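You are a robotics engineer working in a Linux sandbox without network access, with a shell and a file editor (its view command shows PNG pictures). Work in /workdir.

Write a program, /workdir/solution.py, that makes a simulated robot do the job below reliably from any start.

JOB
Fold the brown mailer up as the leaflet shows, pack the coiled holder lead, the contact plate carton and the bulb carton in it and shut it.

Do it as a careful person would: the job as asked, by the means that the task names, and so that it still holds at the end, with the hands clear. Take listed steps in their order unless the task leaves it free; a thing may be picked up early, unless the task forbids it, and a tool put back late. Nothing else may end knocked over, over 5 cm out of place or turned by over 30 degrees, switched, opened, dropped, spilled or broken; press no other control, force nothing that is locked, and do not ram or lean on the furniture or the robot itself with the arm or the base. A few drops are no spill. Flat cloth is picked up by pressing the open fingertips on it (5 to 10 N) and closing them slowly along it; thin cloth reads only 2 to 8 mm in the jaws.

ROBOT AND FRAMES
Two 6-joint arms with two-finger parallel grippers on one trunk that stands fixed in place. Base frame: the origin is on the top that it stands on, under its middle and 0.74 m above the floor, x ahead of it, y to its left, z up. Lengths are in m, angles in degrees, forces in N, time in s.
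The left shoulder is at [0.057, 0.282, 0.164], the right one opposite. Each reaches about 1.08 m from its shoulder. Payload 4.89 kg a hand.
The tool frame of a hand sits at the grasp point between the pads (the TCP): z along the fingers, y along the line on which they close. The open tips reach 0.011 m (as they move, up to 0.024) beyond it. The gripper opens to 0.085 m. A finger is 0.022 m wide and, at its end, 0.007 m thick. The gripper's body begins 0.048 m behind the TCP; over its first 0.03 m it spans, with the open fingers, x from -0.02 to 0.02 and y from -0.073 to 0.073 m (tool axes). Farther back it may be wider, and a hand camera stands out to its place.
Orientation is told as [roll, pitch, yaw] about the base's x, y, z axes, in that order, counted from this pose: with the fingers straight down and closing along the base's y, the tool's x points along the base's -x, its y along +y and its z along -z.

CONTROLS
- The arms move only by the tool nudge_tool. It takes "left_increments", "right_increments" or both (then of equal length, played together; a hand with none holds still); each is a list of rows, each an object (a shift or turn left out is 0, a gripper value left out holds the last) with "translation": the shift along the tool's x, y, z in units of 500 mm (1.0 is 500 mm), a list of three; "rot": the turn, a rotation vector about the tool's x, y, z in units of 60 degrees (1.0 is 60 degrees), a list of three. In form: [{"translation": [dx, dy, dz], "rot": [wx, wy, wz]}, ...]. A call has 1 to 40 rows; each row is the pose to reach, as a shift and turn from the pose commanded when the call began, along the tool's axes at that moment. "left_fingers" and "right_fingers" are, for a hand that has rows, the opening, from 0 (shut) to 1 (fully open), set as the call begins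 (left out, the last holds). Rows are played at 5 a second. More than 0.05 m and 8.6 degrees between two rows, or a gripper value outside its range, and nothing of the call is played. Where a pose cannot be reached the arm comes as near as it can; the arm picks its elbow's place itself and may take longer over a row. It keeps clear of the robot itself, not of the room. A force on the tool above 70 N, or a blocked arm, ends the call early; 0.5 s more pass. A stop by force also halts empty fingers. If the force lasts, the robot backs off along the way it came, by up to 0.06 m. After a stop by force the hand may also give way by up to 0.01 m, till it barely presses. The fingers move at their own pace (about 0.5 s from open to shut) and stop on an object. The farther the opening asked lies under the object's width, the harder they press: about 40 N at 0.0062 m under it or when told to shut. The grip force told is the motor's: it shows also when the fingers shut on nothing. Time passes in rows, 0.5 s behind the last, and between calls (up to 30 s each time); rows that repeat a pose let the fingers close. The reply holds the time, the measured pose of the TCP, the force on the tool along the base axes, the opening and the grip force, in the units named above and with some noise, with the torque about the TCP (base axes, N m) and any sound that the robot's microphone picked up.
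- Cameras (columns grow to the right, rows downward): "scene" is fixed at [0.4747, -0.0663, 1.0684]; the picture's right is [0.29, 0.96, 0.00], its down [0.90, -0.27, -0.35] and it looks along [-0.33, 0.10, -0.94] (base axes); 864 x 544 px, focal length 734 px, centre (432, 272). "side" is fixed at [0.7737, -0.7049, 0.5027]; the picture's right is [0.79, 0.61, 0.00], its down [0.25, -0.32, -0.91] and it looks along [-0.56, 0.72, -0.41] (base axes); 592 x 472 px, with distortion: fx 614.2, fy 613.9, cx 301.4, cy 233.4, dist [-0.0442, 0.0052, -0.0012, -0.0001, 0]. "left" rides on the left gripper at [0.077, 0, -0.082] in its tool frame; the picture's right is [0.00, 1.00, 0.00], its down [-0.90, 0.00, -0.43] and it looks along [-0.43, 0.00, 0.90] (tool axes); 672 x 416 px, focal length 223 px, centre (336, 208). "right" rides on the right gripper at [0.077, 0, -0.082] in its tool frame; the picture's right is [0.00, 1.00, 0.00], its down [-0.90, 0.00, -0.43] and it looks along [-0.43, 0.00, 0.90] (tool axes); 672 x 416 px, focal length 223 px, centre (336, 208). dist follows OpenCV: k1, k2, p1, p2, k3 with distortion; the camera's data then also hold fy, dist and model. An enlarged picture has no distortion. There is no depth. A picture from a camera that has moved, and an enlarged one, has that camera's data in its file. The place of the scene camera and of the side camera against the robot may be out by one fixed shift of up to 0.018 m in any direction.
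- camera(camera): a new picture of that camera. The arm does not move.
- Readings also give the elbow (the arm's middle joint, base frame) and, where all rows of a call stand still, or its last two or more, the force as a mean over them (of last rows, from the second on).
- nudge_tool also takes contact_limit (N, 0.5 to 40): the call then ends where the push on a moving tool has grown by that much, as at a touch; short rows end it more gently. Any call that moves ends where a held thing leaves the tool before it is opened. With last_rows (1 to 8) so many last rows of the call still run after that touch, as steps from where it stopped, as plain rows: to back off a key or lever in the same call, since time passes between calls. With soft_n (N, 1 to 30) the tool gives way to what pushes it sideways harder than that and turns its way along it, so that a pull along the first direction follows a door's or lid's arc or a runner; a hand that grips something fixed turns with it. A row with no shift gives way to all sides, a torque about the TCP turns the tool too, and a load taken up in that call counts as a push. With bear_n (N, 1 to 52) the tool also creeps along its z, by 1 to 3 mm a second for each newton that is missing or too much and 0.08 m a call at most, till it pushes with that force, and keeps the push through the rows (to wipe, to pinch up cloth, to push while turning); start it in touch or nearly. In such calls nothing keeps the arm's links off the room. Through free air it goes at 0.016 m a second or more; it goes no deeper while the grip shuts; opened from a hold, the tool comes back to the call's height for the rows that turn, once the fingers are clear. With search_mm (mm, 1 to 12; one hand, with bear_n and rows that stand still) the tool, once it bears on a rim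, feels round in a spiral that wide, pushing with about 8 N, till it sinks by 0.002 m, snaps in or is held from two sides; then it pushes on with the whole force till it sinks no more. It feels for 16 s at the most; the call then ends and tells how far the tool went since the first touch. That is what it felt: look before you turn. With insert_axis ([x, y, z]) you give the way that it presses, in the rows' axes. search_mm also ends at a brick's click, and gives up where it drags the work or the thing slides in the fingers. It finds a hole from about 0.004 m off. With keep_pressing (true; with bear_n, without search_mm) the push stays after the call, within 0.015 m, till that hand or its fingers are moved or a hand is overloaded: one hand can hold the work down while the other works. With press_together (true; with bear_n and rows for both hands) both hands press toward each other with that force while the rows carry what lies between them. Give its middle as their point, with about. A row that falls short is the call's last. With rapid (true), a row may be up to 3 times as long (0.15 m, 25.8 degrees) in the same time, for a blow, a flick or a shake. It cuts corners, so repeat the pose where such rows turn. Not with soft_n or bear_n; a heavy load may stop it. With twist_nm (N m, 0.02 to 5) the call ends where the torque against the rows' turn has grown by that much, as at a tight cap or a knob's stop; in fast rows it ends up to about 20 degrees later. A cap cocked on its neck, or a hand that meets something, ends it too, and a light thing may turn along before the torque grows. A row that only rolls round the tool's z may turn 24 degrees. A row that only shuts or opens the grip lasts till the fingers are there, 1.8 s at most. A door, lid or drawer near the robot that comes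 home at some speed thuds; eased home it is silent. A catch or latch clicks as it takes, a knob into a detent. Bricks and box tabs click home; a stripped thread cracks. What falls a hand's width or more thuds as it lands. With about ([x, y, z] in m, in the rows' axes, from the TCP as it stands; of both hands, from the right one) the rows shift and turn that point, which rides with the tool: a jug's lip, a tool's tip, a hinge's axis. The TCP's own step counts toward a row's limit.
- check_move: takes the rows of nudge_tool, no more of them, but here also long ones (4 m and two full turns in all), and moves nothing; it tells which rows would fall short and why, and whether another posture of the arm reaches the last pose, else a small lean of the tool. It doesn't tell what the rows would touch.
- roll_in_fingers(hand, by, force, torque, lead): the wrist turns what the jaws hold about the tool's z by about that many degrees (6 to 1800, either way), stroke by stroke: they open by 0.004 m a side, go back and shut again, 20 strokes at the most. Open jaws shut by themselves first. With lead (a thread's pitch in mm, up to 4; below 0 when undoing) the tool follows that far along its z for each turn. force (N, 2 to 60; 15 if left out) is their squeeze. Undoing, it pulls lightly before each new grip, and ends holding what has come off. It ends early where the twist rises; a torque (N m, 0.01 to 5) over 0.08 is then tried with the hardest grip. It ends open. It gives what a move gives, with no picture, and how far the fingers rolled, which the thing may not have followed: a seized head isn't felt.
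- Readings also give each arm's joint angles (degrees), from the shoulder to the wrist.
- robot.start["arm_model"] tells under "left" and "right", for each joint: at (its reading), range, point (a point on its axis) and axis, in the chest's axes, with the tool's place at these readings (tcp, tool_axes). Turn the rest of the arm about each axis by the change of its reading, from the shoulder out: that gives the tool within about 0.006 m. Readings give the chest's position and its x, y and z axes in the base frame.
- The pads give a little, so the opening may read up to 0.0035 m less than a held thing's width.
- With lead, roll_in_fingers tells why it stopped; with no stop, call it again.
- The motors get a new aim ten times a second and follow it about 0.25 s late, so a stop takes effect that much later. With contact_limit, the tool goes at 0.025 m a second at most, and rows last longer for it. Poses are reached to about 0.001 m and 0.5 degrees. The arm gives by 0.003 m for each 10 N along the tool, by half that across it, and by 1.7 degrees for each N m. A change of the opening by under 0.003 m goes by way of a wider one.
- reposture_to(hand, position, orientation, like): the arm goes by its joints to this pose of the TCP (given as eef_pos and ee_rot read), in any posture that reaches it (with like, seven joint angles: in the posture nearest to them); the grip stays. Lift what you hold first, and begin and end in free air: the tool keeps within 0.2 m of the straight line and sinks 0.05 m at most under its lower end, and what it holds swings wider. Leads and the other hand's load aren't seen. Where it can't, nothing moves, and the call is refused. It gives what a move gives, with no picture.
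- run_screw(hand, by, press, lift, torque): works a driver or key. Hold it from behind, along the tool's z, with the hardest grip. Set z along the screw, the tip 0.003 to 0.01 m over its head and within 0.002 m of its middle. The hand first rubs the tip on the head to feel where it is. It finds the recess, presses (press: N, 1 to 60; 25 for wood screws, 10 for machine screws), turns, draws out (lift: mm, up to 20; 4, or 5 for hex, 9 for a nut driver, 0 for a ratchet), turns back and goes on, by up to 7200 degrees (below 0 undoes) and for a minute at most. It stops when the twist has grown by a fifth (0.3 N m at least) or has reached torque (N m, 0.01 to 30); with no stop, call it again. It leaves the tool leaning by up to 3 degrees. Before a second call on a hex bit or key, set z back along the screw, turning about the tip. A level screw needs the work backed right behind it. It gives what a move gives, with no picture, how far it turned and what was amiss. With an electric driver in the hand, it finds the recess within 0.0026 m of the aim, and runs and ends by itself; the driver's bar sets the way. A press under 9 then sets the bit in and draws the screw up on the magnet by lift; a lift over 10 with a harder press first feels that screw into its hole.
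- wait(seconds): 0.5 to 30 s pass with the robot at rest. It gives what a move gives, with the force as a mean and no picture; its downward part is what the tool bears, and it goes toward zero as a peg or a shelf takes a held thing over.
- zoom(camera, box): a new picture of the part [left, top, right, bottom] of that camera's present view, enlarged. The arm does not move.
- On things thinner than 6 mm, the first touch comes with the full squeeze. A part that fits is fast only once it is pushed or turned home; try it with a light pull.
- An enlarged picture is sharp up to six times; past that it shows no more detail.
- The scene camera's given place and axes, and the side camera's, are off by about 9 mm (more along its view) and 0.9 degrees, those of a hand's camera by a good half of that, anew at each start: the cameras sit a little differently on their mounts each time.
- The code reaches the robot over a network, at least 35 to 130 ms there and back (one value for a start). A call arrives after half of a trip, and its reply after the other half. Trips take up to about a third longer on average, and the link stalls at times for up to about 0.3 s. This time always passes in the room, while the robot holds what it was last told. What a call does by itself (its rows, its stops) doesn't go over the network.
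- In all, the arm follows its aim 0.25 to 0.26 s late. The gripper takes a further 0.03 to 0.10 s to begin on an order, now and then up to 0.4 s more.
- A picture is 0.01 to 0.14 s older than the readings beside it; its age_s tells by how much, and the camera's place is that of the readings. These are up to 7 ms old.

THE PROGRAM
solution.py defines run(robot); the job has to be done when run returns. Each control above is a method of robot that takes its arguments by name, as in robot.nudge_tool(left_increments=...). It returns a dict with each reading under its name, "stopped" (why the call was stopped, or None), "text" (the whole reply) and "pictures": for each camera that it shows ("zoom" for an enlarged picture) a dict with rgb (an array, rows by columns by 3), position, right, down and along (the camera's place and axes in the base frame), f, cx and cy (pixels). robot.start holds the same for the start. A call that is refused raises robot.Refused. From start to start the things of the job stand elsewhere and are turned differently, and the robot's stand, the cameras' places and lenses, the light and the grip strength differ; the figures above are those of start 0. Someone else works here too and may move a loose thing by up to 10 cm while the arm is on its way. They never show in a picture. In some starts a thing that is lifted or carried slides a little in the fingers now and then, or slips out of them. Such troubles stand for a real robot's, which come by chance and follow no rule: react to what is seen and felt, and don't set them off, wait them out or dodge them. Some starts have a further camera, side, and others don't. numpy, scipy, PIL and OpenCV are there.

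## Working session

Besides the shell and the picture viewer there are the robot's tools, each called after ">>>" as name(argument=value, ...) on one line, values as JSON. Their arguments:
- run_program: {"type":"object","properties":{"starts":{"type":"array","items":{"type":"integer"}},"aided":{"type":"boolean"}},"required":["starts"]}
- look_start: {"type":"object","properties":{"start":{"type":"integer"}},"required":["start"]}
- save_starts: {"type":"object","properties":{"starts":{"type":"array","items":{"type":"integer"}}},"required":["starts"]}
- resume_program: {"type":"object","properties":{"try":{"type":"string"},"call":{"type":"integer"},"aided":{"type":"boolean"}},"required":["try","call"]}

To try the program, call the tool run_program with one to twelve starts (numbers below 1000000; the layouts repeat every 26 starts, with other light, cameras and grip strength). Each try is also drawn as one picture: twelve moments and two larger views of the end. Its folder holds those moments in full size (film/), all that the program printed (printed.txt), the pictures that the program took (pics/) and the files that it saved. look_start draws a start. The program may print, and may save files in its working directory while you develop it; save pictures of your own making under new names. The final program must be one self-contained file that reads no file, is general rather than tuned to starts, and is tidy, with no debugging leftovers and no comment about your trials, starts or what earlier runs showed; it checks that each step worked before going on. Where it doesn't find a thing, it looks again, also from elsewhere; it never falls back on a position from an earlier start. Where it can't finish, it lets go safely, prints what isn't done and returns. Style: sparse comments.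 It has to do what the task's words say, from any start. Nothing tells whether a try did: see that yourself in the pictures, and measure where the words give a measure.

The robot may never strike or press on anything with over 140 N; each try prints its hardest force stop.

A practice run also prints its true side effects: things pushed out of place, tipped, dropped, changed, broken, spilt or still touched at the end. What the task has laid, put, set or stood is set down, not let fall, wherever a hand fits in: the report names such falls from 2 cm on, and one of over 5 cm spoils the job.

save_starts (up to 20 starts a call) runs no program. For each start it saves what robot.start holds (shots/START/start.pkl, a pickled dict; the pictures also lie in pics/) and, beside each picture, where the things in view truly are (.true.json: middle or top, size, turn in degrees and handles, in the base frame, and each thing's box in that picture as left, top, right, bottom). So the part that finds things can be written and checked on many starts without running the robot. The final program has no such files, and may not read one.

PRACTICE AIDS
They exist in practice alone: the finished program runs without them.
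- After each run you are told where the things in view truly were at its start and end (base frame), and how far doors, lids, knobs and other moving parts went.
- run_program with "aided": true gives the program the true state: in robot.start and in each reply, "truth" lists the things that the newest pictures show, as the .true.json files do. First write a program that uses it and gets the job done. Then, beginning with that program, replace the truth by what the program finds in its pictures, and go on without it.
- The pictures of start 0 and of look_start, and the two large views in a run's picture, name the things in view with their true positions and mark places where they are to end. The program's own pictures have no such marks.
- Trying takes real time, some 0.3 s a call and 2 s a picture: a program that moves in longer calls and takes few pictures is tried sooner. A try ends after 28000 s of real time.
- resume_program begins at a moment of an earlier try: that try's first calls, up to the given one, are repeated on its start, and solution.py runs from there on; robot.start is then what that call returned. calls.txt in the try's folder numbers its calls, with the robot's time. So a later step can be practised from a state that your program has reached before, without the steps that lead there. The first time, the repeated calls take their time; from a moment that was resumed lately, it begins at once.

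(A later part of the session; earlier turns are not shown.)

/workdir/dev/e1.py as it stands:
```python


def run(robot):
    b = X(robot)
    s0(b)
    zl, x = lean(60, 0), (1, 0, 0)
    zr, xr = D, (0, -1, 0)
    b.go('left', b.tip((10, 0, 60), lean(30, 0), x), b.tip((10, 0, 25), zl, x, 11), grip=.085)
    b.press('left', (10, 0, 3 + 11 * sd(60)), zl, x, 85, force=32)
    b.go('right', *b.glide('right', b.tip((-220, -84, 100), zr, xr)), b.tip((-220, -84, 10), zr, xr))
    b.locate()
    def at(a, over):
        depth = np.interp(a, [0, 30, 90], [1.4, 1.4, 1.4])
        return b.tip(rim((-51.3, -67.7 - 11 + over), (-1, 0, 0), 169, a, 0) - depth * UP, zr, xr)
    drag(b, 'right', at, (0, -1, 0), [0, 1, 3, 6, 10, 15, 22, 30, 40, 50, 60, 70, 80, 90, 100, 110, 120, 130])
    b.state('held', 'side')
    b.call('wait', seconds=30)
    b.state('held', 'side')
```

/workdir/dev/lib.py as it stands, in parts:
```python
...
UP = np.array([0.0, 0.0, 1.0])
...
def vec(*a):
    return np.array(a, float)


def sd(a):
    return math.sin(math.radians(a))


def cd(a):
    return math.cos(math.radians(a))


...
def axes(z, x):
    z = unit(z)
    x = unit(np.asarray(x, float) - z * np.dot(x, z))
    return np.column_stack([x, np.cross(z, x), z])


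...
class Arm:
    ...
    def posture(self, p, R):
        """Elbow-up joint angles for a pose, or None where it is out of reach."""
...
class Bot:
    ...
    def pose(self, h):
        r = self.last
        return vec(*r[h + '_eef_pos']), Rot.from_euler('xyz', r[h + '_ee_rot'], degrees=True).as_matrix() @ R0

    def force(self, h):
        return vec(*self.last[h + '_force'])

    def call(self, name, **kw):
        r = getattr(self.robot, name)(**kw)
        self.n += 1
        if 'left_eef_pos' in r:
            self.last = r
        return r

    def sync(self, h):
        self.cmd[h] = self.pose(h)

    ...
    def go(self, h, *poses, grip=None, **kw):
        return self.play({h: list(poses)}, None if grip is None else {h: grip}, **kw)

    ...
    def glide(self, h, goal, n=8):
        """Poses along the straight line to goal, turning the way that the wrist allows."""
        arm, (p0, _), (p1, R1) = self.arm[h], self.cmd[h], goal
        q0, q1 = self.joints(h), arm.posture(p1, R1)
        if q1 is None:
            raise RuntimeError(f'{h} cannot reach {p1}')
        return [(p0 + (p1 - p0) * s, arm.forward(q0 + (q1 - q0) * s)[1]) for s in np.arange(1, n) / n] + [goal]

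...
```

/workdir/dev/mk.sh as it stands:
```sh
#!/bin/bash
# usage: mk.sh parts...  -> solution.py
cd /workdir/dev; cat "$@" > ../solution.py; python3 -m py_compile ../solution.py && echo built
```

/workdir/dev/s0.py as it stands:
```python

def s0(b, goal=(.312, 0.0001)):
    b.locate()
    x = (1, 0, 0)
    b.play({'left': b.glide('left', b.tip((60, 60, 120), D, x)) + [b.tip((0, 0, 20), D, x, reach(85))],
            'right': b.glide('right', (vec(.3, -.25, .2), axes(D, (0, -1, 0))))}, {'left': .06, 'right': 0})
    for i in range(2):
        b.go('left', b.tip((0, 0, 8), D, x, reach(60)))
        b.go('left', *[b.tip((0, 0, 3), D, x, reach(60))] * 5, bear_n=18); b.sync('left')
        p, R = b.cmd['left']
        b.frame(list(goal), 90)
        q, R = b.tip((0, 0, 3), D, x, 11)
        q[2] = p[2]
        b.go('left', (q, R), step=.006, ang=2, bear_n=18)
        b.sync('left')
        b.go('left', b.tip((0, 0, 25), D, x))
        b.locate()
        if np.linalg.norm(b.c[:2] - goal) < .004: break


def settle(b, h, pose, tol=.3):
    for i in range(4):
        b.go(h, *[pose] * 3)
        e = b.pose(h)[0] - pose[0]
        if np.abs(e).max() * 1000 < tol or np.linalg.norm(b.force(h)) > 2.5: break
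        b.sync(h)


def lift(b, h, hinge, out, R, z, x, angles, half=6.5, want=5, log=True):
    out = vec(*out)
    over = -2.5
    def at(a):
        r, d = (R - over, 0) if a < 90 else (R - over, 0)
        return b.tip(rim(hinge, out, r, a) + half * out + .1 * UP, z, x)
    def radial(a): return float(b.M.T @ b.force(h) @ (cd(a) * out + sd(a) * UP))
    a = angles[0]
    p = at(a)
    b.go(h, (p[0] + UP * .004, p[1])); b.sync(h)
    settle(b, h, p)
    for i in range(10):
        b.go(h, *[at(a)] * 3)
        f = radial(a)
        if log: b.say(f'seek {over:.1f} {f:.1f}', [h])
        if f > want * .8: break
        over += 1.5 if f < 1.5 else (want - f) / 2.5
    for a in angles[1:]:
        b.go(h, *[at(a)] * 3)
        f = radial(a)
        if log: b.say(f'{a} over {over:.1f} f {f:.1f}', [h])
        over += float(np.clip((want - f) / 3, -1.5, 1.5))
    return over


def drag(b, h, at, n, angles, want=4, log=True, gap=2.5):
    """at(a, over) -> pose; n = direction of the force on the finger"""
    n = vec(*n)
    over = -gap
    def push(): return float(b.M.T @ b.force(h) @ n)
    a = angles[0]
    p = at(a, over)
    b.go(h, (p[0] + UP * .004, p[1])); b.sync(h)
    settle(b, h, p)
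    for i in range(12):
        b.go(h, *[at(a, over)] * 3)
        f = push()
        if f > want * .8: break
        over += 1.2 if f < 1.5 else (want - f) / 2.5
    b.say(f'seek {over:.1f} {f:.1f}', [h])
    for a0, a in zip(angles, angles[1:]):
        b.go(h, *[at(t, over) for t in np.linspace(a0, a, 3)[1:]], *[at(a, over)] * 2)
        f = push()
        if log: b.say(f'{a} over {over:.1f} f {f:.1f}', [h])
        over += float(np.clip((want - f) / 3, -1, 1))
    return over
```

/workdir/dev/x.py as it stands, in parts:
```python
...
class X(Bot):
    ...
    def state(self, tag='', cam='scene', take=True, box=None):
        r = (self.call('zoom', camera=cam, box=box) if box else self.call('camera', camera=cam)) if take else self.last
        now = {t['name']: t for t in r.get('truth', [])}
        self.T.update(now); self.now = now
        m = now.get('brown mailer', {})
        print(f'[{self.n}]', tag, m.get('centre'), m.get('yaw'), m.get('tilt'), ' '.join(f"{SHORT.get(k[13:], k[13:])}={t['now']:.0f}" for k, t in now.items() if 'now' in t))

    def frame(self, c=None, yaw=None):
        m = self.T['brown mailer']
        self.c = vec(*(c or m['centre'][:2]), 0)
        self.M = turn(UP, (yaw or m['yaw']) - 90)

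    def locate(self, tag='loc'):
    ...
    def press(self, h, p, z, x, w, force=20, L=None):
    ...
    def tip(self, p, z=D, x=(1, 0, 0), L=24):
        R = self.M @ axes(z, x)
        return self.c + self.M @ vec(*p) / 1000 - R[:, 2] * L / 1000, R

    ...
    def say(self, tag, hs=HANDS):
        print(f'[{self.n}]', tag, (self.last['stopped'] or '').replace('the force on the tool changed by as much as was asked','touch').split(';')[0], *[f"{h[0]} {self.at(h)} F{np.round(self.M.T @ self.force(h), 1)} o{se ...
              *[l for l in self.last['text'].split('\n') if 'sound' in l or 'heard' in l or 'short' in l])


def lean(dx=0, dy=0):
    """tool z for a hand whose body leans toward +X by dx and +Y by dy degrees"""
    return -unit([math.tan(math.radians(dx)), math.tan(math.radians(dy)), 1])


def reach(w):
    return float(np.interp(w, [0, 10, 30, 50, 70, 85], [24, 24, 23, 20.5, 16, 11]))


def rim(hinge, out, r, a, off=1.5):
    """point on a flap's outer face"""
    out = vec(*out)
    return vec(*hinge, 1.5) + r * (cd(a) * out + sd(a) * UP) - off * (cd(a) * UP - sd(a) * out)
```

>>> run_program(starts=[8], aided=true)

```text
start 8: the program ran to its end; ended at 91 s after 47 calls; force stops 0; side effects: kit box is still touched; picture: runs/023_start8/film.png
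truly, at the start (base frame, m): brown mailer middle [0.217, -0.008, 0.002], turned 94.0 degrees; coiled holder lead middle [0.235, -0.31, 0.009], turned 139.0 degrees; brown mailer inside top [0.213, -0.008, 0.003], turned 94.0 degrees; contact plate carton middle [0.072, 0.213, 0.01], turned 41.0 degrees; bulb carton middle [0.227, 0.257, 0.014], turned 71.0 degrees; brown mailer left front ear middle [0.302, -0.104, 0.002], turned to -0.0 degrees (shut 90.0, open 0.0); brown mailer front wall middle [0.296, -0.002, 0.002], turned to 0.0 degrees (shut 90.0, open 0.0)
truly, at the end (base frame, m): brown mailer middle [0.311, 0.0, 0.002], turned 91.0 degrees; coiled holder lead middle [0.235, -0.31, 0.009], turned 139.0 degrees; brown mailer inside top [0.307, 0.0, 0.003], turned 91.0 degrees; contact plate carton middle [0.072, 0.213, 0.01], turned 41.0 degrees; bulb carton middle [0.227, 0.257, 0.014], turned 71.0 degrees; brown mailer front wall middle [0.389, 0.002, 0.002], turned to 0.4 degrees (shut 90.0, open 0.0); brown mailer back wall middle [0.231, -0.001, 0.002], turned to -0.0 degrees (shut 90.0, open 0.0); brown mailer left outer wall middle [0.312, -0.111, 0.002], turned to 0.3 degrees (shut 90.0, open 0.0); brown mailer right outer wall middle [0.309, 0.111, 0.002], turned to 0.1 degrees (shut 90.0, open 0.0); brown mailer left front ear middle [0.39, -0.101, 0.002], turned to 0.3 degrees (shut 90.0, open 0.0); brown mailer right front ear middle [0.386, 0.104, 0.002], turned to 0.4 degrees (shut 90.0, open 0.0); brown mailer left back ear middle [0.235, -0.103, 0.002], turned to 0.3 degrees (shut 90.0, open 0.0); brown mailer right back ear middle [0.231, 0.101, 0.002], turned to 0.4 degrees (shut 90.0, open 0.0); brown mailer left wall top middle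 [0.313, -0.141, 0.002], turned to -0.1 degrees (shut 90.0, open 0.0); brown mailer right wall top middle [0.308, 0.142, 0.002], turned to -0.0 degrees (shut 90.0, open 0.0); brown mailer left inner wall middle [0.313, -0.171, 0.002], turned to -0.0 degrees (shut 90.0, open 0.0)
truly, parts that move: brown mailer left front ear turns from 90 (shut) to 0 (open) degrees: -0 at the start, -0 to 0.3 on the way, 0.3 at the end; brown mailer front wall turns from 90 (shut) to 0 (open) degrees: 0 at the start, 0 to 0.5 on the way, 0.4 at the end; brown mailer right front ear turns from 90 (shut) to 0 (open) degrees: -0 at the start, -0 to 0.4 on the way, 0.4 at the end; brown mailer right outer wall turns from 90 (shut) to 0 (open) degrees: -0 at the start, -0 to 0.1 on the way, 0.1 at the end; brown mailer right wall top turns from 90 (shut) to 0 (open) degrees: -0 at the start, -0 to -0 on the way, -0 at the end; brown mailer right inner wall turns from 90 (shut) to 0 (open) degrees: -0 at the start, -0 to -0 on the way, -0 at the end; brown mailer left inner wall turns from 90 (shut) to 0 (open) degrees: -0 at the start, -0 to -0 on the way, -0 at the end; brown mailer left wall top turns from 90 (shut) to 0 (open) degrees: -0 at the start, -0.1 to -0 on the way, -0.1 at the end
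[0] start [0.217, -0.008, 0.002] 94.0 0 lfe=-0 F=0
[1] loc [0.217, -0.008, 0.002] 94.0 0 lfe=-0 F=0
    at 0.2174 -0.008 4.4
[8] loc [0.293, -0.003, 0.002] 92.0 0 F=0 B=0 ro=0 rfe=0 lo=0 lfe=0 rbe=0 rt=-0 lbe=0 lt=-0 ri=-0
    at 0.2926 -0.003 2.28
[13] loc [0.309, 0.0, 0.002] 91.0 0 F=0 B=0 ro=0 lo=0 rfe=0 lfe=0 rbe=0 lbe=0 rt=-0 lt=-0 lid=-0
    at 0.3093 0.0004 1.23
    press left 9.0 [-6.   1.  27.2] [ 8.7 -0.3 11.7]
[19] loc [0.309, 0.0, 0.002] 91.0 0 F=0 lw=0 tuck flap=0 B=0 lid=-0 lo=0 ro=0 lfe=0 rfe=0 lbe=0 rbe=0
    at 0.3094 0.0004 1.21
[27] seek 2.3 3.6  r [-219.5  -77.5    0. ] F[ 0.7 -3.6  0.9] o0.0
[28] 1 over 2.3 f 2.9  r [-219.3  -77.1    2.7] F[ 0.5 -2.9 -1.3] o0.0
[29] 3 over 2.7 f 4.5  r [-219.4  -76.3    8.8] F[-0.9 -4.5  0. ] o0.0
[30] 6 over 2.5 f 3.6  r [-218.8  -76.    17.2] F[-1.  -3.6 -0.8] o0.0
[31] 10 over 2.6 f -0.6  r [-217.6  -75.1   29.1] F[-0.9  0.6  0.8] o0.0
[32] 15 over 3.6 f -0.3  r [-214.4  -74.4   43.3] F[-0.1  0.3 -0.2] o0.0
[33] 22 over 4.6 f 0.5  r [-207.8  -73.9   63.6] F[-0.  -0.5  0.4] o0.0
[34] 30 over 5.6 f -0.6  r [-197.1  -72.5   84.6] F[-0.3  0.6  0. ] o0.0
[35] 40 over 6.6 f 0.3  r [-180.3  -71.7  109.3] F[ 0.5 -0.3  0. ] o0.0
[36] 50 over 7.6 f -0.2  r [-159.7  -71.3  129.6] F[0.1 0.2 0.2] o0.0
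[37] 60 over 8.6 f 0.1  r [-135.6  -69.7  147.1] F[-0.2 -0.1  0.2] o0.0
[38] 70 over 9.6 f -0.3  r [-108.7  -68.9  159.5] F[-0.5  0.3  0.9] o0.0
[39] 80 over 10.6 f 0.9  r [-80.4 -67.6 166.8] F[ 0.4 -0.9  0.7] o0.0
[40] 90 over 11.6 f 0.4  r [-50.5 -66.6 170. ] F[ 0.6 -0.4 -0.1] o0.0
[41] 100 over 12.6 f -0.5  r [-21.  -65.7 167.3] F[-0.2  0.5  0.1] o0.0
[42] 110 over 13.6 f -0.4  r [  6.5 -65.  159.4] F[ 1.6  0.4 -0.1] o0.0
[43] 120 over 14.6 f -0.3  r [ 33.  -63.6 146.7] F[ 0.5  0.3 -0.5] o0.0
[44] 130 over 15.6 f 0.3  r [ 57.4 -62.5 129.6] F[ 0.5 -0.3  0.4] o0.0
[45] held [0.31, 0.001, 0.002] 91.0 0 F=0 B=-0 lo=0 ro=0 lfe=0 rfe=0 lbe=0 rbe=0 lt=-0 rt=-0 li=-0
[47] held [0.311, 0.0, 0.002] 91.0 0 F=0 B=-0 lo=0 ro=0 lfe=0 rfe=0 lbe=0 rbe=0 lt=-0 rt=-0 li=-0
```

```bash
cd /workdir; sed -i "s/{t\['now'\]:.0f}/{t['now']:.1f}/; s/for k, t in now.items() if 'now' in t))/for k, t in now.items() if 'now' in t and abs(t['now']) > .95))/" dev/x.py; cat > dev/e2.py <<'EOF'


def run(robot):
    b = X(robot)
    for i in range(5):
        b.call('wait', seconds=1); b.say('w', ['right']); b.state('', 'right')
EOF
dev/mk.sh lib.py model.py x.py s0.py e2.py
```

```text
built
```

>>> resume_program(try="023_start8", call=30, aided=true)

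```text
start 8: the program ran to its end; ended at 50 s after 11 calls; force stops 0; side effects: kit box is still touched; kit box flap is still touched; picture: runs/024_start8/film.png
truly, at the start (base frame, m): brown mailer middle [0.217, -0.008, 0.002], turned 94.0 degrees; coiled holder lead middle [0.235, -0.31, 0.009], turned 139.0 degrees; brown mailer inside top [0.213, -0.008, 0.003], turned 94.0 degrees; contact plate carton middle [0.072, 0.213, 0.01], turned 41.0 degrees; bulb carton middle [0.227, 0.257, 0.014], turned 71.0 degrees; brown mailer left front ear middle [0.302, -0.104, 0.002], turned to -0.0 degrees (shut 90.0, open 0.0); brown mailer front wall middle [0.296, -0.002, 0.002], turned to 0.0 degrees (shut 90.0, open 0.0)
truly, at the end (base frame, m): brown mailer middle [0.31, 0.001, 0.002], turned 91.0 degrees; coiled holder lead middle [0.235, -0.31, 0.009], turned 139.0 degrees; brown mailer inside top [0.306, 0.001, 0.003], turned 91.0 degrees; contact plate carton middle [0.072, 0.213, 0.01], turned 41.0 degrees; bulb carton middle [0.227, 0.257, 0.014], turned 71.0 degrees; brown mailer front wall middle [0.389, 0.002, 0.002], turned to 0.4 degrees (shut 90.0, open 0.0); brown mailer left lid wing middle [0.155, -0.093, 0.011], turned to 0.2 degrees (shut 90.0, open 0.0); brown mailer tuck flap middle [0.081, -0.002, 0.02], turned to 0.0 degrees (shut 90.0, open 0.0); brown mailer back wall middle [0.231, 0.0, 0.003], turned to 4.0 degrees (shut 90.0, open 0.0); brown mailer lid middle [0.154, -0.001, 0.011], turned to 2.8 degrees (shut 90.0, open 0.0); brown mailer left outer wall middle [0.311, -0.11, 0.002], turned to 0.4 degrees (shut 90.0, open 0.0); brown mailer right outer wall middle [0.309, 0.112, 0.002], turned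 to 0.1 degrees (shut 90.0, open 0.0); brown mailer left front ear middle [0.389, -0.101, 0.002], turned to 0.3 degrees (shut 90.0, open 0.0); brown mailer right front ear middle [0.386, 0.104, 0.002], turned to 0.4 degrees (shut 90.0, open 0.0); brown mailer left back ear middle [0.234, -0.102, 0.003], turned to 0.3 degrees (shut 90.0, open 0.0); brown mailer right back ear middle [0.231, 0.102, 0.004], turned to 0.4 degrees (shut 90.0, open 0.0)
truly, parts that move: brown mailer left front ear turns from 90 (shut) to 0 (open) degrees: -0 at the start, -0 to 0.3 on the way, 0.3 at the end; brown mailer front wall turns from 90 (shut) to 0 (open) degrees: 0 at the start, 0 to 0.5 on the way, 0.4 at the end; brown mailer right front ear turns from 90 (shut) to 0 (open) degrees: -0 at the start, -0 to 0.4 on the way, 0.4 at the end; brown mailer right outer wall turns from 90 (shut) to 0 (open) degrees: -0 at the start, -0 to 0.1 on the way, 0.1 at the end; brown mailer right wall top turns from 90 (shut) to 0 (open) degrees: -0 at the start, -0 to -0 on the way, -0 at the end; brown mailer right inner wall turns from 90 (shut) to 0 (open) degrees: -0 at the start, -0 to -0 on the way, -0 at the end; brown mailer left inner wall turns from 90 (shut) to 0 (open) degrees: -0 at the start, -0 to -0 on the way, -0 at the end; brown mailer left wall top turns from 90 (shut) to 0 (open) degrees: -0 at the start, -0.1 to -0 on the way, -0.1 at the end
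[1] start [0.31, 0.001, 0.002] 91.0 0 B=4.0 lid=2.8
[2] w  r [-219.1  -77.1   17.3] F[-1.  -3.  -0.2] o0.2
[3]  [0.31, 0.001, 0.002] 91.0 0 B=4.0 lid=2.8
[4] w  r [-219.   -77.1   17.3] F[-0.5 -1.5  0. ] o0.2
[5]  [0.31, 0.001, 0.002] 91.0 0 B=4.0 lid=2.8
[6] w  r [-219.1  -77.1   17.2] F[-0.2 -1.4  0.2] o0.2
[7]  [0.31, 0.001, 0.002] 91.0 0 B=4.0 lid=2.8
[8] w  r [-219.   -77.2   17.2] F[ 0.4 -1.6 -0.1] o0.2
[9]  [0.31, 0.001, 0.002] 91.0 0 B=4.0 lid=2.8
[10] w  r [-219.   -77.2   17.2] F[-0.8 -0.7 -0.3] o0.2
[11]  [0.31, 0.001, 0.002] 91.0 0 B=4.0 lid=2.8
```

```bash
cd /workdir; cat > dev/e2.py <<'EOF'


def run(robot):
    b = X(robot); b.frame([.3094, .0004], 91.21)
    zr, xr = D, (0, -1, 0)
    def at(a, over):
        return b.tip(rim((-51.3, -67.7 - 11 + over), (-1, 0, 0), 169, a, 0) - 1.4 * UP, zr, xr)
    b.cmd['right'] = at(6, 2.5)
    over = 3
    for a in [6, 7, 8, 9, 10, 11, 12, 13, 14, 16, 18, 20, 23, 26, 30]:
        b.go('right', *[at(a, over)] * 3); b.say(f'{a} {over:.1f}', ['right']); b.state('', 'right')
        over += float(np.clip((4 + b.force('right')[1]) / 3, -1, 1))
EOF
dev/mk.sh lib.py model.py x.py s0.py e2.py
```

```text
built
```

>>> resume_program(try="023_start8", call=30, aided=true)

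```text
start 8: the program ran to its end; ended at 60 s after 31 calls; force stops 0; side effects: kit box is still touched; picture: runs/025_start8/film.png
truly, at the start (base frame, m): brown mailer middle [0.217, -0.008, 0.002], turned 94.0 degrees; coiled holder lead middle [0.235, -0.31, 0.009], turned 139.0 degrees; brown mailer inside top [0.213, -0.008, 0.003], turned 94.0 degrees; contact plate carton middle [0.072, 0.213, 0.01], turned 41.0 degrees; bulb carton middle [0.227, 0.257, 0.014], turned 71.0 degrees; brown mailer left front ear middle [0.302, -0.104, 0.002], turned to -0.0 degrees (shut 90.0, open 0.0); brown mailer front wall middle [0.296, -0.002, 0.002], turned to 0.0 degrees (shut 90.0, open 0.0)
truly, at the end (base frame, m): brown mailer middle [0.31, 0.001, 0.002], turned 91.0 degrees; coiled holder lead middle [0.235, -0.31, 0.009], turned 139.0 degrees; brown mailer inside top [0.306, 0.001, 0.003], turned 91.0 degrees; contact plate carton middle [0.072, 0.213, 0.01], turned 41.0 degrees; bulb carton middle [0.227, 0.257, 0.014], turned 71.0 degrees; brown mailer front wall middle [0.389, 0.002, 0.002], turned to 0.4 degrees (shut 90.0, open 0.0); brown mailer back wall middle [0.231, 0.0, 0.002], turned to 0.1 degrees (shut 90.0, open 0.0); brown mailer left outer wall middle [0.312, -0.11, 0.002], turned to 0.4 degrees (shut 90.0, open 0.0); brown mailer right outer wall middle [0.309, 0.112, 0.002], turned to 0.1 degrees (shut 90.0, open 0.0); brown mailer left lid wing middle [0.154, -0.093, 0.002], turned to 0.2 degrees (shut 90.0, open 0.0); brown mailer left front ear middle [0.389, -0.101, 0.002], turned to 0.3 degrees (shut 90.0, open 0.0); brown mailer right front ear middle [0.387, 0.104, 0.002], turned to 0.4 degrees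 (shut 90.0, open 0.0); brown mailer tuck flap middle [0.08, -0.002, 0.002], turned to 0.1 degrees (shut 90.0, open 0.0); brown mailer lid middle [0.154, -0.001, 0.002], turned to -0.1 degrees (shut 90.0, open 0.0); brown mailer left back ear middle [0.234, -0.103, 0.002], turned to 0.3 degrees (shut 90.0, open 0.0); brown mailer right back ear middle [0.231, 0.102, 0.002], turned to 0.4 degrees (shut 90.0, open 0.0)
truly, parts that move: brown mailer left front ear turns from 90 (shut) to 0 (open) degrees: -0 at the start, -0 to 0.3 on the way, 0.3 at the end; brown mailer front wall turns from 90 (shut) to 0 (open) degrees: 0 at the start, 0 to 0.4 on the way, 0.4 at the end; brown mailer left lid wing turns from 90 (shut) to 0 (open) degrees: 0.2 at the start, 0.2 to 0.3 on the way, 0.2 at the end; brown mailer tuck flap turns from 90 (shut) to 0 (open) degrees: 0 at the start, 0 to 0.1 on the way, 0.1 at the end; brown mailer back wall turns from 90 (shut) to 0 (open) degrees: 4 at the start, 0.1 to 5.3 on the way, 0.1 at the end; brown mailer lid turns from 90 (shut) to 0 (open) degrees: 2.8 at the start, -0.1 to 3.7 on the way, -0.1 at the end; brown mailer left outer wall turns from 90 (shut) to 0 (open) degrees: 0.4 at the start, 0.4 to 0.4 on the way, 0.4 at the end; brown mailer right outer wall turns from 90 (shut) to 0 (open) degrees: 0.1 at the start, 0.1 to 0.1 on the way, 0.1 at the end
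[1] start [0.31, 0.001, 0.002] 91.0 0 B=4.0 lid=2.8
[2] 6 3.0  r [-218.8  -75.8   17.3] F[-0.9 -3.1 -0.2] o0.2
[3]  [0.31, 0.001, 0.002] 91.0 0 B=4.0 lid=2.8
[4] 7 3.3  r [-218.6  -75.9   20.2] F[ 0.1 -3.9 -0.2] o0.2
[5]  [0.31, 0.001, 0.002] 91.0 0 B=4.7 lid=3.2
[6] 8 3.3  r [-218.3  -75.4   22.6] F[-1.7 -4.4 -1.1] o0.2
[7]  [0.31, 0.001, 0.002] 91.0 0 B=5.3 lid=3.7
[8] 9 3.2  r [-218.1  -74.9   26.3] F[ 0.2 -0.   0.5] o0.2
[9]  [0.31, 0.001, 0.002] 91.0 0 
[10] 10 4.2  r [-217.2  -74.1   29.4] F[-0.2 -0.5  0.3] o0.2
[11]  [0.31, 0.001, 0.002] 91.0 0 
[12] 11 5.2  r [-216.7  -73.2   32.4] F[ 1.7  0.1 -0.1] o0.2
[13]  [0.31, 0.001, 0.002] 91.0 0 
[14] 12 6.2  r [-216.6  -72.3   35.6] F[-0.6 -0.3  0. ] o0.2
[15]  [0.31, 0.001, 0.002] 91.0 0 
[16] 13 7.2  r [-215.6  -71.2   38.5] F[ 1.3 -0.   0.2] o0.2
[17]  [0.31, 0.001, 0.002] 91.0 0 
[18] 14 8.2  r [-214.9  -70.2   41.1] F[0.7 0.1 0.4] o0.2
[19]  [0.31, 0.001, 0.002] 91.0 0 
[20] 16 9.2  r [-213.4  -69.9   47.2] F[-0.3  0.5  0.7] o0.2
[21]  [0.31, 0.001, 0.002] 91.0 0 
[22] 18 10.2  r [-211.8  -68.7   52.1] F[ 0.5 -0.2 -0.4] o0.2
[23]  [0.31, 0.001, 0.002] 91.0 0 
[24] 20 11.2  r [-210.1  -66.8   57.9] F[-0.1 -1.  -0.4] o0.2
[25]  [0.31, 0.001, 0.002] 91.0 0 
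[26] 23 12.2  r [-206.7  -66.3   66.8] F[-0.2 -0.1  0.5] o0.2
[27]  [0.31, 0.001, 0.002] 91.0 0 
[28] 26 13.2  r [-203.1  -65.    74.4] F[-0.  -0.5  0.6] o0.2
[29]  [0.31, 0.001, 0.002] 91.0 0 
[30] 30 14.2  r [-197.5  -64.7   84.4] F[0.3 0.6 0.4] o0.2
[31]  [0.31, 0.001, 0.002] 91.0 0
```

```bash
cd /workdir; cat > dev/edges.py <<'EOF'
import pickle,numpy as np,cv2
def ortho(pic,s=330):
    xs=np.arange(-0.1,0.45,1/s); ys=np.arange(-0.55,0.55,1/s)
    P=np.stack(np.broadcast_arrays(xs[:,None],ys[None,:],0.002),-1)
    d=P-pic['position']; z=d@pic['along']
    u=pic['cx']+pic['f']*(d@pic['right'])/z; v=pic['cy']+pic['f']*(d@pic['down'])/z
    im=cv2.remap(cv2.GaussianBlur(pic['rgb'][:,:,::-1].copy(),(0,0),.8),u.astype('f')-.5,v.astype('f')-.5,cv2.INTER_LINEAR)
    for x in (.35,): im[int((x+.1)*s),::3]=(0,0,255)
    return im
ims=[]
for i in range(26):
    st=pickle.load(open(f'/workdir/shots/{i}/start.pkl','rb'))
    im=ortho(st['pictures']['scene']); cv2.putText(im,str(i),(4,16),0,.55,(0,255,255),2); ims.append(im)
ims+= [ims[0]*0]*2
cv2.imwrite('/tmp/a.png',np.vstack([np.hstack(ims[r:r+4]) for r in range(0,28,4)]))
EOF
python3 dev/edges.py; sed -i 's/goal=(.312, 0.0001)/goal=(.323, 0.0001)/' dev/s0.py; dev/mk.sh lib.py model.py x.py s0.py e1.py
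```

```text
built
```

View /tmp/a.png

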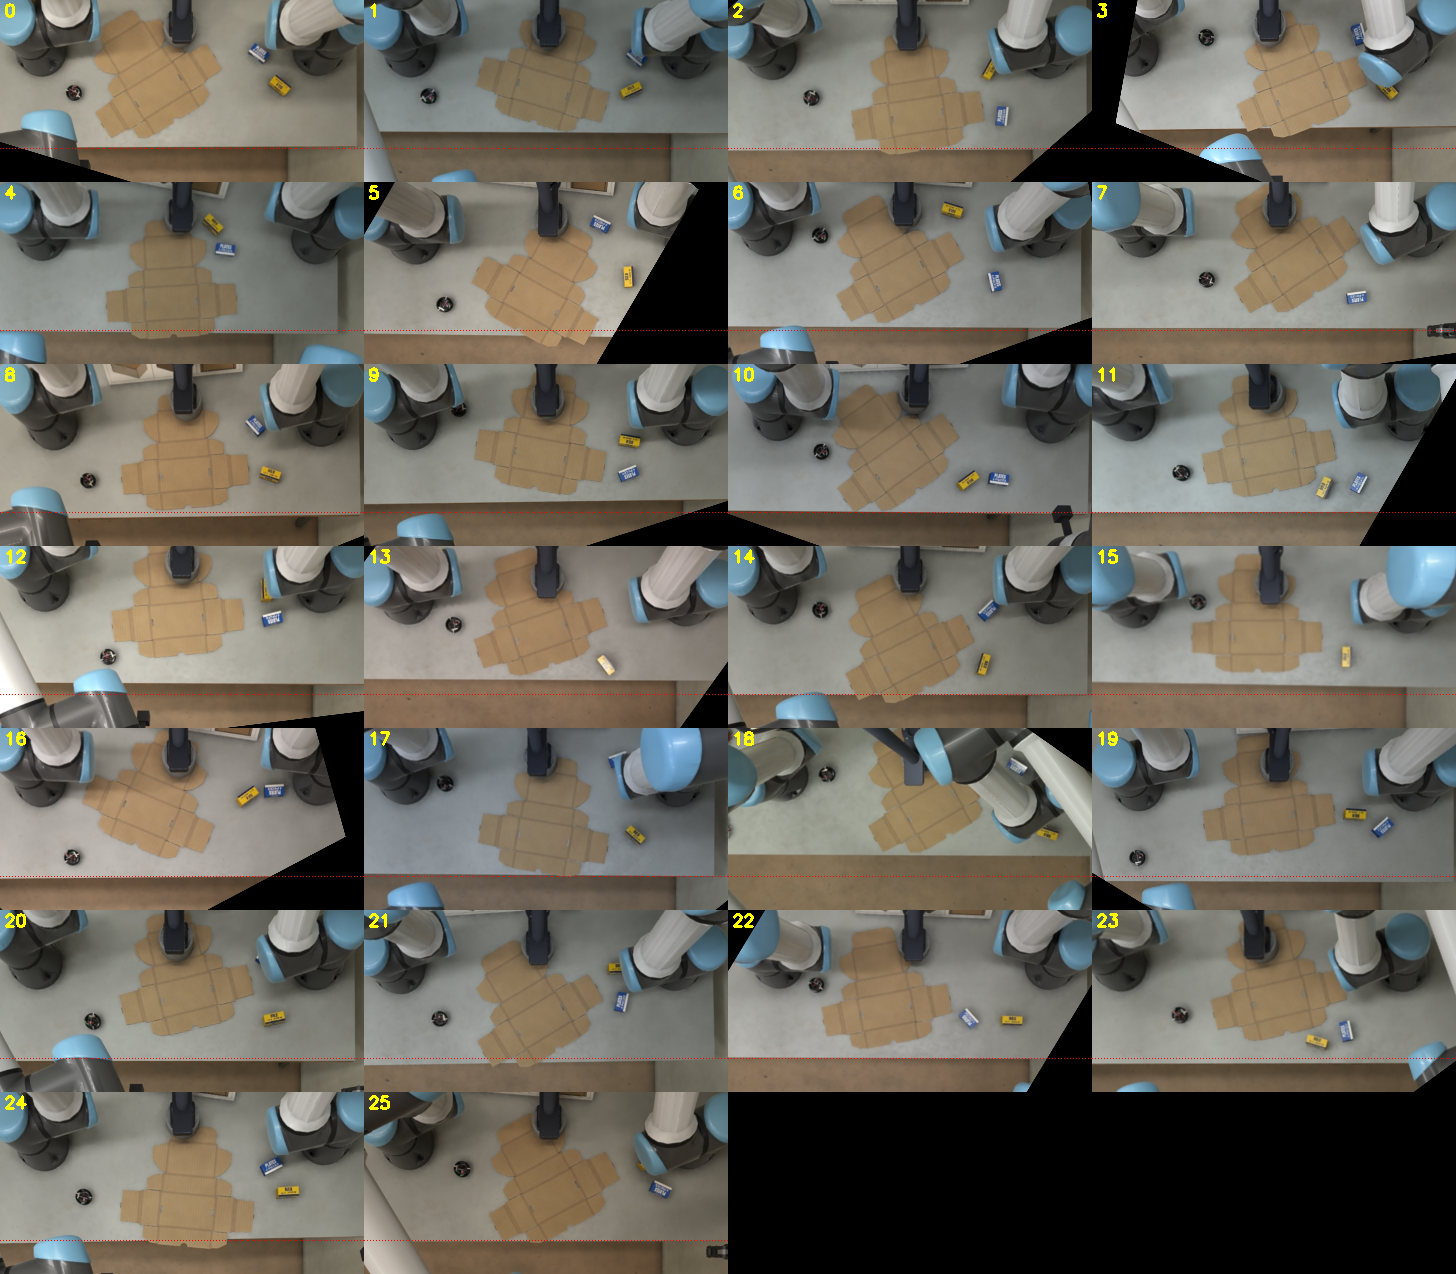

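>>> run_program(starts=[8], aided=true)

```text
start 8: the program ran to its end; ended at 94 s after 49 calls; force stops 0; side effects: kit box is still touched; picture: runs/026_start8/film.png
truly, at the start (base frame, m): brown mailer middle [0.217, -0.008, 0.002], turned 94.0 degrees; coiled holder lead middle [0.235, -0.31, 0.009], turned 139.0 degrees; brown mailer inside top [0.213, -0.008, 0.003], turned 94.0 degrees; contact plate carton middle [0.072, 0.213, 0.01], turned 41.0 degrees; bulb carton middle [0.227, 0.257, 0.014], turned 71.0 degrees; brown mailer left front ear middle [0.302, -0.104, 0.002], turned to -0.0 degrees (shut 90.0, open 0.0); brown mailer front wall middle [0.296, -0.002, 0.002], turned to 0.0 degrees (shut 90.0, open 0.0)
truly, at the end (base frame, m): brown mailer middle [0.303, -0.006, 0.002], turned 92.0 degrees; coiled holder lead middle [0.235, -0.31, 0.009], turned 139.0 degrees; brown mailer inside top [0.299, -0.007, 0.003], turned 92.0 degrees; contact plate carton middle [0.072, 0.213, 0.01], turned 41.0 degrees; bulb carton middle [0.227, 0.257, 0.014], turned 71.0 degrees; brown mailer front wall middle [0.382, -0.004, 0.002], turned to 0.4 degrees (shut 90.0, open 0.0); brown mailer back wall middle [0.224, -0.009, 0.002], turned to -0.0 degrees (shut 90.0, open 0.0); brown mailer right outer wall middle [0.3, 0.104, 0.002], turned to 0.0 degrees (shut 90.0, open 0.0); brown mailer left outer wall middle [0.306, -0.117, 0.002], turned to 0.1 degrees (shut 90.0, open 0.0); brown mailer right front ear middle [0.377, 0.098, 0.002], turned to 0.4 degrees (shut 90.0, open 0.0); brown mailer left front ear middle [0.384, -0.106, 0.002], turned to 0.4 degrees (shut 90.0, open 0.0); brown mailer right back ear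 middle [0.222, 0.093, 0.002], turned to 0.5 degrees (shut 90.0, open 0.0); brown mailer left back ear middle [0.229, -0.111, 0.002], turned to 0.4 degrees (shut 90.0, open 0.0); brown mailer right wall top middle [0.299, 0.135, 0.002], turned to -0.0 degrees (shut 90.0, open 0.0); brown mailer left wall top middle [0.307, -0.148, 0.002], turned to -0.0 degrees (shut 90.0, open 0.0); brown mailer right inner wall middle [0.298, 0.165, 0.002], turned to -0.0 degrees (shut 90.0, open 0.0)
truly, parts that move: brown mailer left front ear turns from 90 (shut) to 0 (open) degrees: -0 at the start, -0 to 0.4 on the way, 0.4 at the end; brown mailer front wall turns from 90 (shut) to 0 (open) degrees: 0 at the start, 0 to 0.5 on the way, 0.4 at the end; brown mailer right front ear turns from 90 (shut) to 0 (open) degrees: -0 at the start, -0 to 0.5 on the way, 0.4 at the end; brown mailer right outer wall turns from 90 (shut) to 0 (open) degrees: -0 at the start, -0 to 0.1 on the way, 0 at the end; brown mailer right wall top turns from 90 (shut) to 0 (open) degrees: -0 at the start, -0 to -0 on the way, -0 at the end; brown mailer right inner wall turns from 90 (shut) to 0 (open) degrees: -0 at the start, -0 to -0 on the way, -0 at the end; brown mailer left inner wall turns from 90 (shut) to 0 (open) degrees: -0 at the start, -0 to -0 on the way, -0 at the end; brown mailer left wall top turns from 90 (shut) to 0 (open) degrees: -0 at the start, -0 to -0 on the way, -0 at the end
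[0] start [0.217, -0.008, 0.002] 94.0 0 
[1] loc [0.217, -0.008, 0.002] 94.0 0 
    at 0.2174 -0.008 4.4
[8] loc [0.228, -0.007, 0.002] 94.0 0 
    at 0.2281 -0.0072 3.85
[13] loc [0.302, -0.006, 0.002] 92.0 0 
    at 0.3017 -0.0064 1.88
    press left 8.9 [-4.   2.9 32. ] [ 9.8  0.5 11.7]
[19] loc [0.302, -0.006, 0.002] 92.0 0 
    at 0.3018 -0.0064 1.95
[29] seek 2.3 4.0  r [-220.3  -77.2   -0.2] F[-1.3 -4.   0.6] o0.0
[30] 1 over 2.3 f 4.3  r [-220.2  -77.1    2.6] F[ 1.3 -4.3 -0.1] o0.0
[31] 3 over 2.2 f 4.3  r [-219.5  -76.7    8.9] F[ 0.4 -4.3 -1.4] o0.0
[32] 6 over 2.1 f 0.2  r [-219.2  -76.3   18. ] F[ 0.3 -0.2 -0.6] o0.0
[33] 10 over 3.1 f -0.4  r [-217.3  -75.1   29.9] F[-0.5  0.4 -0.6] o0.0
[34] 15 over 4.1 f 0.0  r [-214.3  -74.7   43.5] F[ 0.6 -0.  -0.3] o0.0
[35] 22 over 5.1 f -0.0  r [-207.4  -73.5   64.1] F[-0.3  0.  -0.5] o0.0
[36] 30 over 6.1 f -0.2  r [-197.3  -73.    85.3] F[0.2 0.2 0.2] o0.0
[37] 40 over 7.1 f -0.2  r [-180.5  -72.5  109.3] F[ 0.7  0.2 -0.2] o0.0
[38] 50 over 8.1 f -0.4  r [-159.8  -70.8  129.8] F[-0.7  0.4  0.4] o0.0
[39] 60 over 9.1 f 0.2  r [-135.9  -70.4  147.2] F[ 0.1 -0.2  0.2] o0.0
[40] 70 over 10.1 f 0.4  r [-108.4  -69.1  159.7] F[ 0.6 -0.4  0.6] o0.0
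[41] 80 over 11.1 f 0.1  r [-80.  -68.5 166.7] F[ 0.3 -0.1 -0.2] o0.0
[42] 90 over 12.1 f 0.5  r [-51.  -67.7 169.4] F[-0.2 -0.5  1.6] o0.0
[43] 100 over 13.1 f 0.0  r [-22.5 -66.4 166.4] F[ 0.7 -0.   0.5] o0.0
[44] 110 over 14.1 f 0.1  r [  6.5 -65.  158.6] F[-0.  -0.1 -0.7] o0.0
[45] 120 over 15.1 f 0.8  r [ 33.4 -64.3 146.4] F[ 0.5 -0.8  0.6] o0.0
[46] 130 over 16.1 f -0.0  r [ 57.  -62.3 129.4] F[-0.1  0.  -0.5] o0.0
[47] held [0.303, -0.006, 0.002] 92.0 0 
[49] held [0.303, -0.006, 0.002] 92.0 0
```

```bash
cd /workdir
cat > dev/steps.py <<'EOF'

EX, EY = vec(1, 0, 0), vec(0, 1, 0)
PARK = {'left': (vec(.33, .27, .2), axes(D, (0, 1, 0))), 'right': (vec(.33, -.27, .2), axes(D, (0, -1, 0)))}


def over(b, h, pose, up=.07, grip=None, high=None):
    p, R = b.cmd[h]
    top = max(pose[0][2] + up, high or 0)
    if p[2] < top - .01:
        b.go(h, (vec(p[0], p[1], top), R))
    b.go(h, *b.glide(h, (vec(pose[0][0], pose[0][1], top), pose[1])), pose, grip=grip)


def hold(b, h, p, z, x, w, force=25, high=None):
    L = reach(w)
    low = 11 * math.hypot(*z[:2])
    over(b, h, b.tip((*p, 9 + low), z, x, L), grip=w / 1000, high=high)
    b.go(h, *[b.tip((*p, 4 + low), z, x, L)] * 2); b.sync(h)
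    b.press(h, (*p, 3 + low), z, x, w, force)


def away(b, h, up=.12):
    p, R = b.cmd[h]
    b.go(h, (p + UP * up, R))


def front_wall(b, A='right', B='left'):
    b.locate()
    hold(b, B, (-5, 15), lean(-12, 8), (-1, 0, 0), 50, 30)
    Y = -40
    over(b, A, b.tip((122, Y, 10), D, EX), grip=0)
    b.locate()
    def at(a, o): return b.tip(rim((51.3, Y), EX, 54.7 - o, a) + 11 * EX, D, EX)
    drag(b, A, at, lambda a: vec(cd(a), 0, sd(a)), [0, 4, 10, 18, 28, 40, 55], want=9)
    b.state('lifted')
    z = lean(30, 0)
    def at2(a, r=47): return b.tip(rim((51.3, Y), EX, r, a) + 11 * axes(z, EX)[:, 0], z, EX)
    b.go(A, b.tip((115, Y, 40), D, EX), b.tip((125, Y, 12), z, EX), b.tip((115, Y, 5.5 + 4), z, EX))
    b.state('rest')
    b.go(A, *[at2(a) for a in range(25, 133, 9)], at2(132))
    b.say('over'); b.state('over')
    b.call('wait', seconds=30)
    b.go(A, *[at2(a) for a in range(120, 55, -15)])
    b.state('rest')
    away(b, A); away(b, B)


def handle(b, h, c, psi):
    b.locate()
    x = EY if h == 'left' else -EY
    q = b.arm[h].posture(*b.tip((51.3, 0, 30), D, x))
    over(b, h, b.tip((58, 0, 25), D, x), grip=.04, high=.12)
    b.go(h, *[b.tip((52, 0, 24), D, x)] * 4, grip=0); b.say('pinch', [h])
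    c0, p0 = b.c.copy(), math.degrees(math.atan2(b.M[1, 0], b.M[0, 0]))
    poses = []
    for s in np.linspace(0, 1, 25)[1:]:
        b.frame(list(c0[:2] + (vec(*c) - c0[:2]) * s), 90.0001 + p0 + (psi - p0) * s)
        poses.append(b.tip((52, 0, 24), D, x))
    b.go(h, *poses); b.say('moved', [h])
    b.go(h, *[b.tip((56, 0, 24), D, x)] * 3, grip=.04)
    away(b, h, .06)
    b.locate()


def back_wall(b, A='right', B='left'):
    hold(b, B, (0, -10), lean(15, 0), EX, 80, 35)
    xr = -EY
    over(b, A, b.tip((-220, -84, 10), D, xr), grip=0)
    b.locate()
    def at(a, o): return b.tip(rim((-51.3, -67.7 - 11 + o), -EX, 169, a, 0) - 1.4 * UP, D, xr)
    drag(b, A, at, lambda a: -EY, [0, 1, 3, 6, 10, 15, 22, 30, 40, 50, 60, 70, 80, 90, 100])
    b.state('held', 'side')
EOF
python3 - <<'EOF'
s=open('/workdir/dev/s0.py').read()
i=s.index('def settle'); j=s.index('def lift'); k=s.index('def drag')
t='\n\n'+s[i:j]+s[k:]
t=t.replace("    n = vec(*n)\n","").replace("b.force(h) @ n)","b.force(h) @ n(a))")
open('/workdir/dev/s0.py','w').write(t)
EOF
cat > dev/e1.py <<'EOF'


def run(robot):
    b = X(robot)
    front_wall(b)
    b.go('right', *b.glide('right', PARK['right']))
    handle(b, 'left', (.25, .03), 80)
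    back_wall(b)
EOF
dev/mk.sh lib.py model.py x.py s0.py steps.py e1.py
```

```text
built
```

>>> run_program(starts=[8], aided=true)

```text
start 8: the program ran to its end; ended at 137 s after 75 calls; force stops 0; side effects: kit box is still touched; picture: runs/027_start8/film.png
truly, at the start (base frame, m): brown mailer middle [0.217, -0.008, 0.002], turned 94.0 degrees; coiled holder lead middle [0.235, -0.31, 0.009], turned 139.0 degrees; brown mailer inside top [0.213, -0.008, 0.003], turned 94.0 degrees; contact plate carton middle [0.072, 0.213, 0.01], turned 41.0 degrees; bulb carton middle [0.227, 0.257, 0.014], turned 71.0 degrees; brown mailer left front ear middle [0.302, -0.104, 0.002], turned to -0.0 degrees (shut 90.0, open 0.0); brown mailer front wall middle [0.296, -0.002, 0.002], turned to 0.0 degrees (shut 90.0, open 0.0)
truly, at the end (base frame, m): brown mailer middle [0.251, 0.031, 0.002], turned 170.0 degrees; coiled holder lead middle [0.235, -0.31, 0.009], turned 139.0 degrees; brown mailer inside top [0.25, 0.027, 0.003], turned 170.0 degrees; bulb carton middle [0.227, 0.257, 0.014], turned 71.0 degrees; brown mailer front wall middle [0.261, 0.087, 0.028], turned to 77.0 degrees (shut 90.0, open 0.0); brown mailer back wall middle [0.237, -0.047, 0.002], turned to 0.1 degrees (shut 90.0, open 0.0); brown mailer left outer wall middle [0.36, 0.011, 0.002], turned to 0.3 degrees (shut 90.0, open 0.0); brown mailer left front ear middle [0.362, 0.069, 0.027], turned to -0.0 degrees (shut 90.0, open 0.0); brown mailer left back ear middle [0.338, -0.064, 0.002], turned to 0.2 degrees (shut 90.0, open 0.0); brown mailer right outer wall middle [0.142, 0.05, 0.002], turned to 0.2 degrees (shut 90.0, open 0.0); brown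 mailer left wall top middle [0.39, 0.006, 0.002], turned to -0.0 degrees (shut 90.0, open 0.0); brown mailer right back ear middle [0.136, -0.027, 0.002], turned to 0.2 degrees (shut 90.0, open 0.0); brown mailer right wall top middle [0.111, 0.056, 0.002], turned to -0.0 degrees (shut 90.0, open 0.0); brown mailer lid middle [0.223, -0.123, 0.002], turned to -0.1 degrees (shut 90.0, open 0.0); brown mailer left inner wall middle [0.42, 0.0, 0.002], turned to -0.0 degrees (shut 90.0, open 0.0); brown mailer left lid wing middle [0.313, -0.14, 0.002], turned to 0.1 degrees (shut 90.0, open 0.0)
truly, parts that move: brown mailer left front ear turns from 90 (shut) to 0 (open) degrees: -0 at the start, -0 to -0 on the way, -0 at the end; brown mailer front wall turns from 90 (shut) to 0 (open) degrees: 0 at the start, 0 to 129.9 on the way, 77 at the end; brown mailer back wall turns from 90 (shut) to 0 (open) degrees: -0 at the start, -0 to 3.9 on the way, 0.1 at the end; brown mailer right outer wall turns from 90 (shut) to 0 (open) degrees: -0 at the start, -0 to 0.3 on the way, 0.2 at the end; brown mailer right back ear turns from 90 (shut) to 0 (open) degrees: 0 at the start, 0 to 0.2 on the way, 0.2 at the end; brown mailer right front ear turns from 90 (shut) to 0 (open) degrees: -0 at the start, -0 to -0 on the way, 0 at the end; brown mailer right wall top turns from 90 (shut) to 0 (open) degrees: -0 at the start, -0 to -0 on the way, -0 at the end; brown mailer left outer wall turns from 90 (shut) to 0 (open) degrees: -0 at the start, -0 to 0.3 on the way, 0.3 at the end
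[0] start [0.217, -0.008, 0.002] 94.0 0 
[1] loc [0.217, -0.008, 0.002] 94.0 0 
    at 0.2174 -0.008 4.4
    press left 13.2 [-0.5  1.1 24.5] [-4.9 12.5  1.4]
[10] loc [0.217, -0.016, 0.002] 94.0 0 
    at 0.2172 -0.0158 3.66
[17] seek 3.8 9.6  r [116.7 -40.4   0.4] F[ 9.6 -0.3  0.7] o0.1
[18] 4 over 3.8 f 9.2  r [116.4 -40.1   4.5] F[ 9.3 -2.4 -1.3] o0.1
[19] 10 over 3.7 f 9.0  r [115.6 -40.1   9.1] F[ 9.3 -3.5 -0.9] o0.1
[20] 18 over 3.7 f 7.2  r [114.1 -39.7  15.9] F[ 7.6 -1.6 -0.2] o0.1
[21] 28 over 4.4 f 7.6  r [110.8 -39.9  24.2] F[ 8.7 -2.4 -0.1] o0.1
[22] 40 over 4.8 f 10.3  r [105.2 -39.7  33.6] F[11.4 -0.8  2.5] o0.1
[23] 55 over 4.4 f 7.6  r [ 95.2 -39.5  44.1] F[ 7.7 -1.3  3.9] o0.1
[24] lifted [0.216, -0.016, 0.002] 93.0 0 F=51.1
[26] rest [0.216, -0.016, 0.002] 93.0 0 F=21.9
[27] over  l [-4.4 19.3 -2.1] F[-3.2  1.9 25. ] o51.4 r [ 30.5 -38.9  32.9] F[2.8 0.  3.6] o0.1
[28] over [0.216, -0.016, 0.002] 93.0 0 F=129.7
[31] rest [0.216, -0.016, 0.002] 93.0 0 F=77.1
[35] loc [0.216, -0.014, 0.002] 93.0 0 F=77.1
    at 0.2162 -0.014 3.35
[38] pinch  l [52.4  0.1 24.6] F[-0.4  0.   0. ] o2.8
[39] moved  l [52.5  0.2 24.3] F[-0.3  0.4  0.9] o2.8
[42] loc [0.251, 0.031, 0.002] 170.0 0 F=77.1
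    at 0.251 0.031 80.07
    press left 12.9 [-2.   1.9 31.5] [ -0.4 -11.4   3.6]
[50] loc [0.251, 0.031, 0.002] 170.0 0 F=77.1
    at 0.251 0.0308 80.02
[60] seek 2.0 3.8  r [-220.8  -77.7    0.2] F[-0.7 -3.8 -0.8] o0.1
[61] 1 over 2.0 f 3.7  r [-221.   -77.5    2.4] F[-1.3 -3.7  1. ] o0.1
[62] 3 over 2.1 f 5.4  r [-220.8  -77.1    8.5] F[ 0.  -5.4  0.3] o0.1
[63] 6 over 1.6 f 3.3  r [-220.4  -77.2   17.4] F[-0.4 -3.3  0.3] o0.1
[64] 10 over 1.9 f -0.1  r [-218.5  -76.8   29.6] F[ 0.1  0.1 -0.7] o0.1
[65] 15 over 2.9 f -0.6  r [-215.4  -75.9   43.3] F[-0.3  0.6 -0.3] o0.1
[66] 22 over 3.9 f -0.3  r [-209.1  -75.1   63.1] F[-0.2  0.3 -0.4] o0.1
[67] 30 over 4.9 f -0.7  r [-198.5  -74.5   85.1] F[ 1.   0.7 -0.2] o0.1
[68] 40 over 5.9 f 0.2  r [-181.3  -73.2  108.5] F[-0.2 -0.2  0. ] o0.1
[69] 50 over 6.9 f -0.7  r [-160.5  -72.1  129.7] F[0.8 0.7 0.1] o0.1
[70] 60 over 7.9 f -0.4  r [-137.1  -70.4  145.9] F[ 0.   0.4 -0.1] o0.1
[71] 70 over 8.9 f 0.0  r [-109.6  -69.7  158.8] F[-0.6 -0.   0.4] o0.1
[72] 80 over 9.9 f -1.1  r [-81.2 -68.6 165.5] F[-0.6  1.1 -0.6] o0.1
[73] 90 over 10.9 f -0.3  r [-51.7 -68.1 167.8] F[0.2 0.3 0.1] o0.1
[74] 100 over 11.9 f 0.4  r [-22.4 -66.8 165.3] F[ 0.1 -0.4  0.2] o0.1
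[75] held [0.251, 0.031, 0.002] 170.0 0 F=77.0
```

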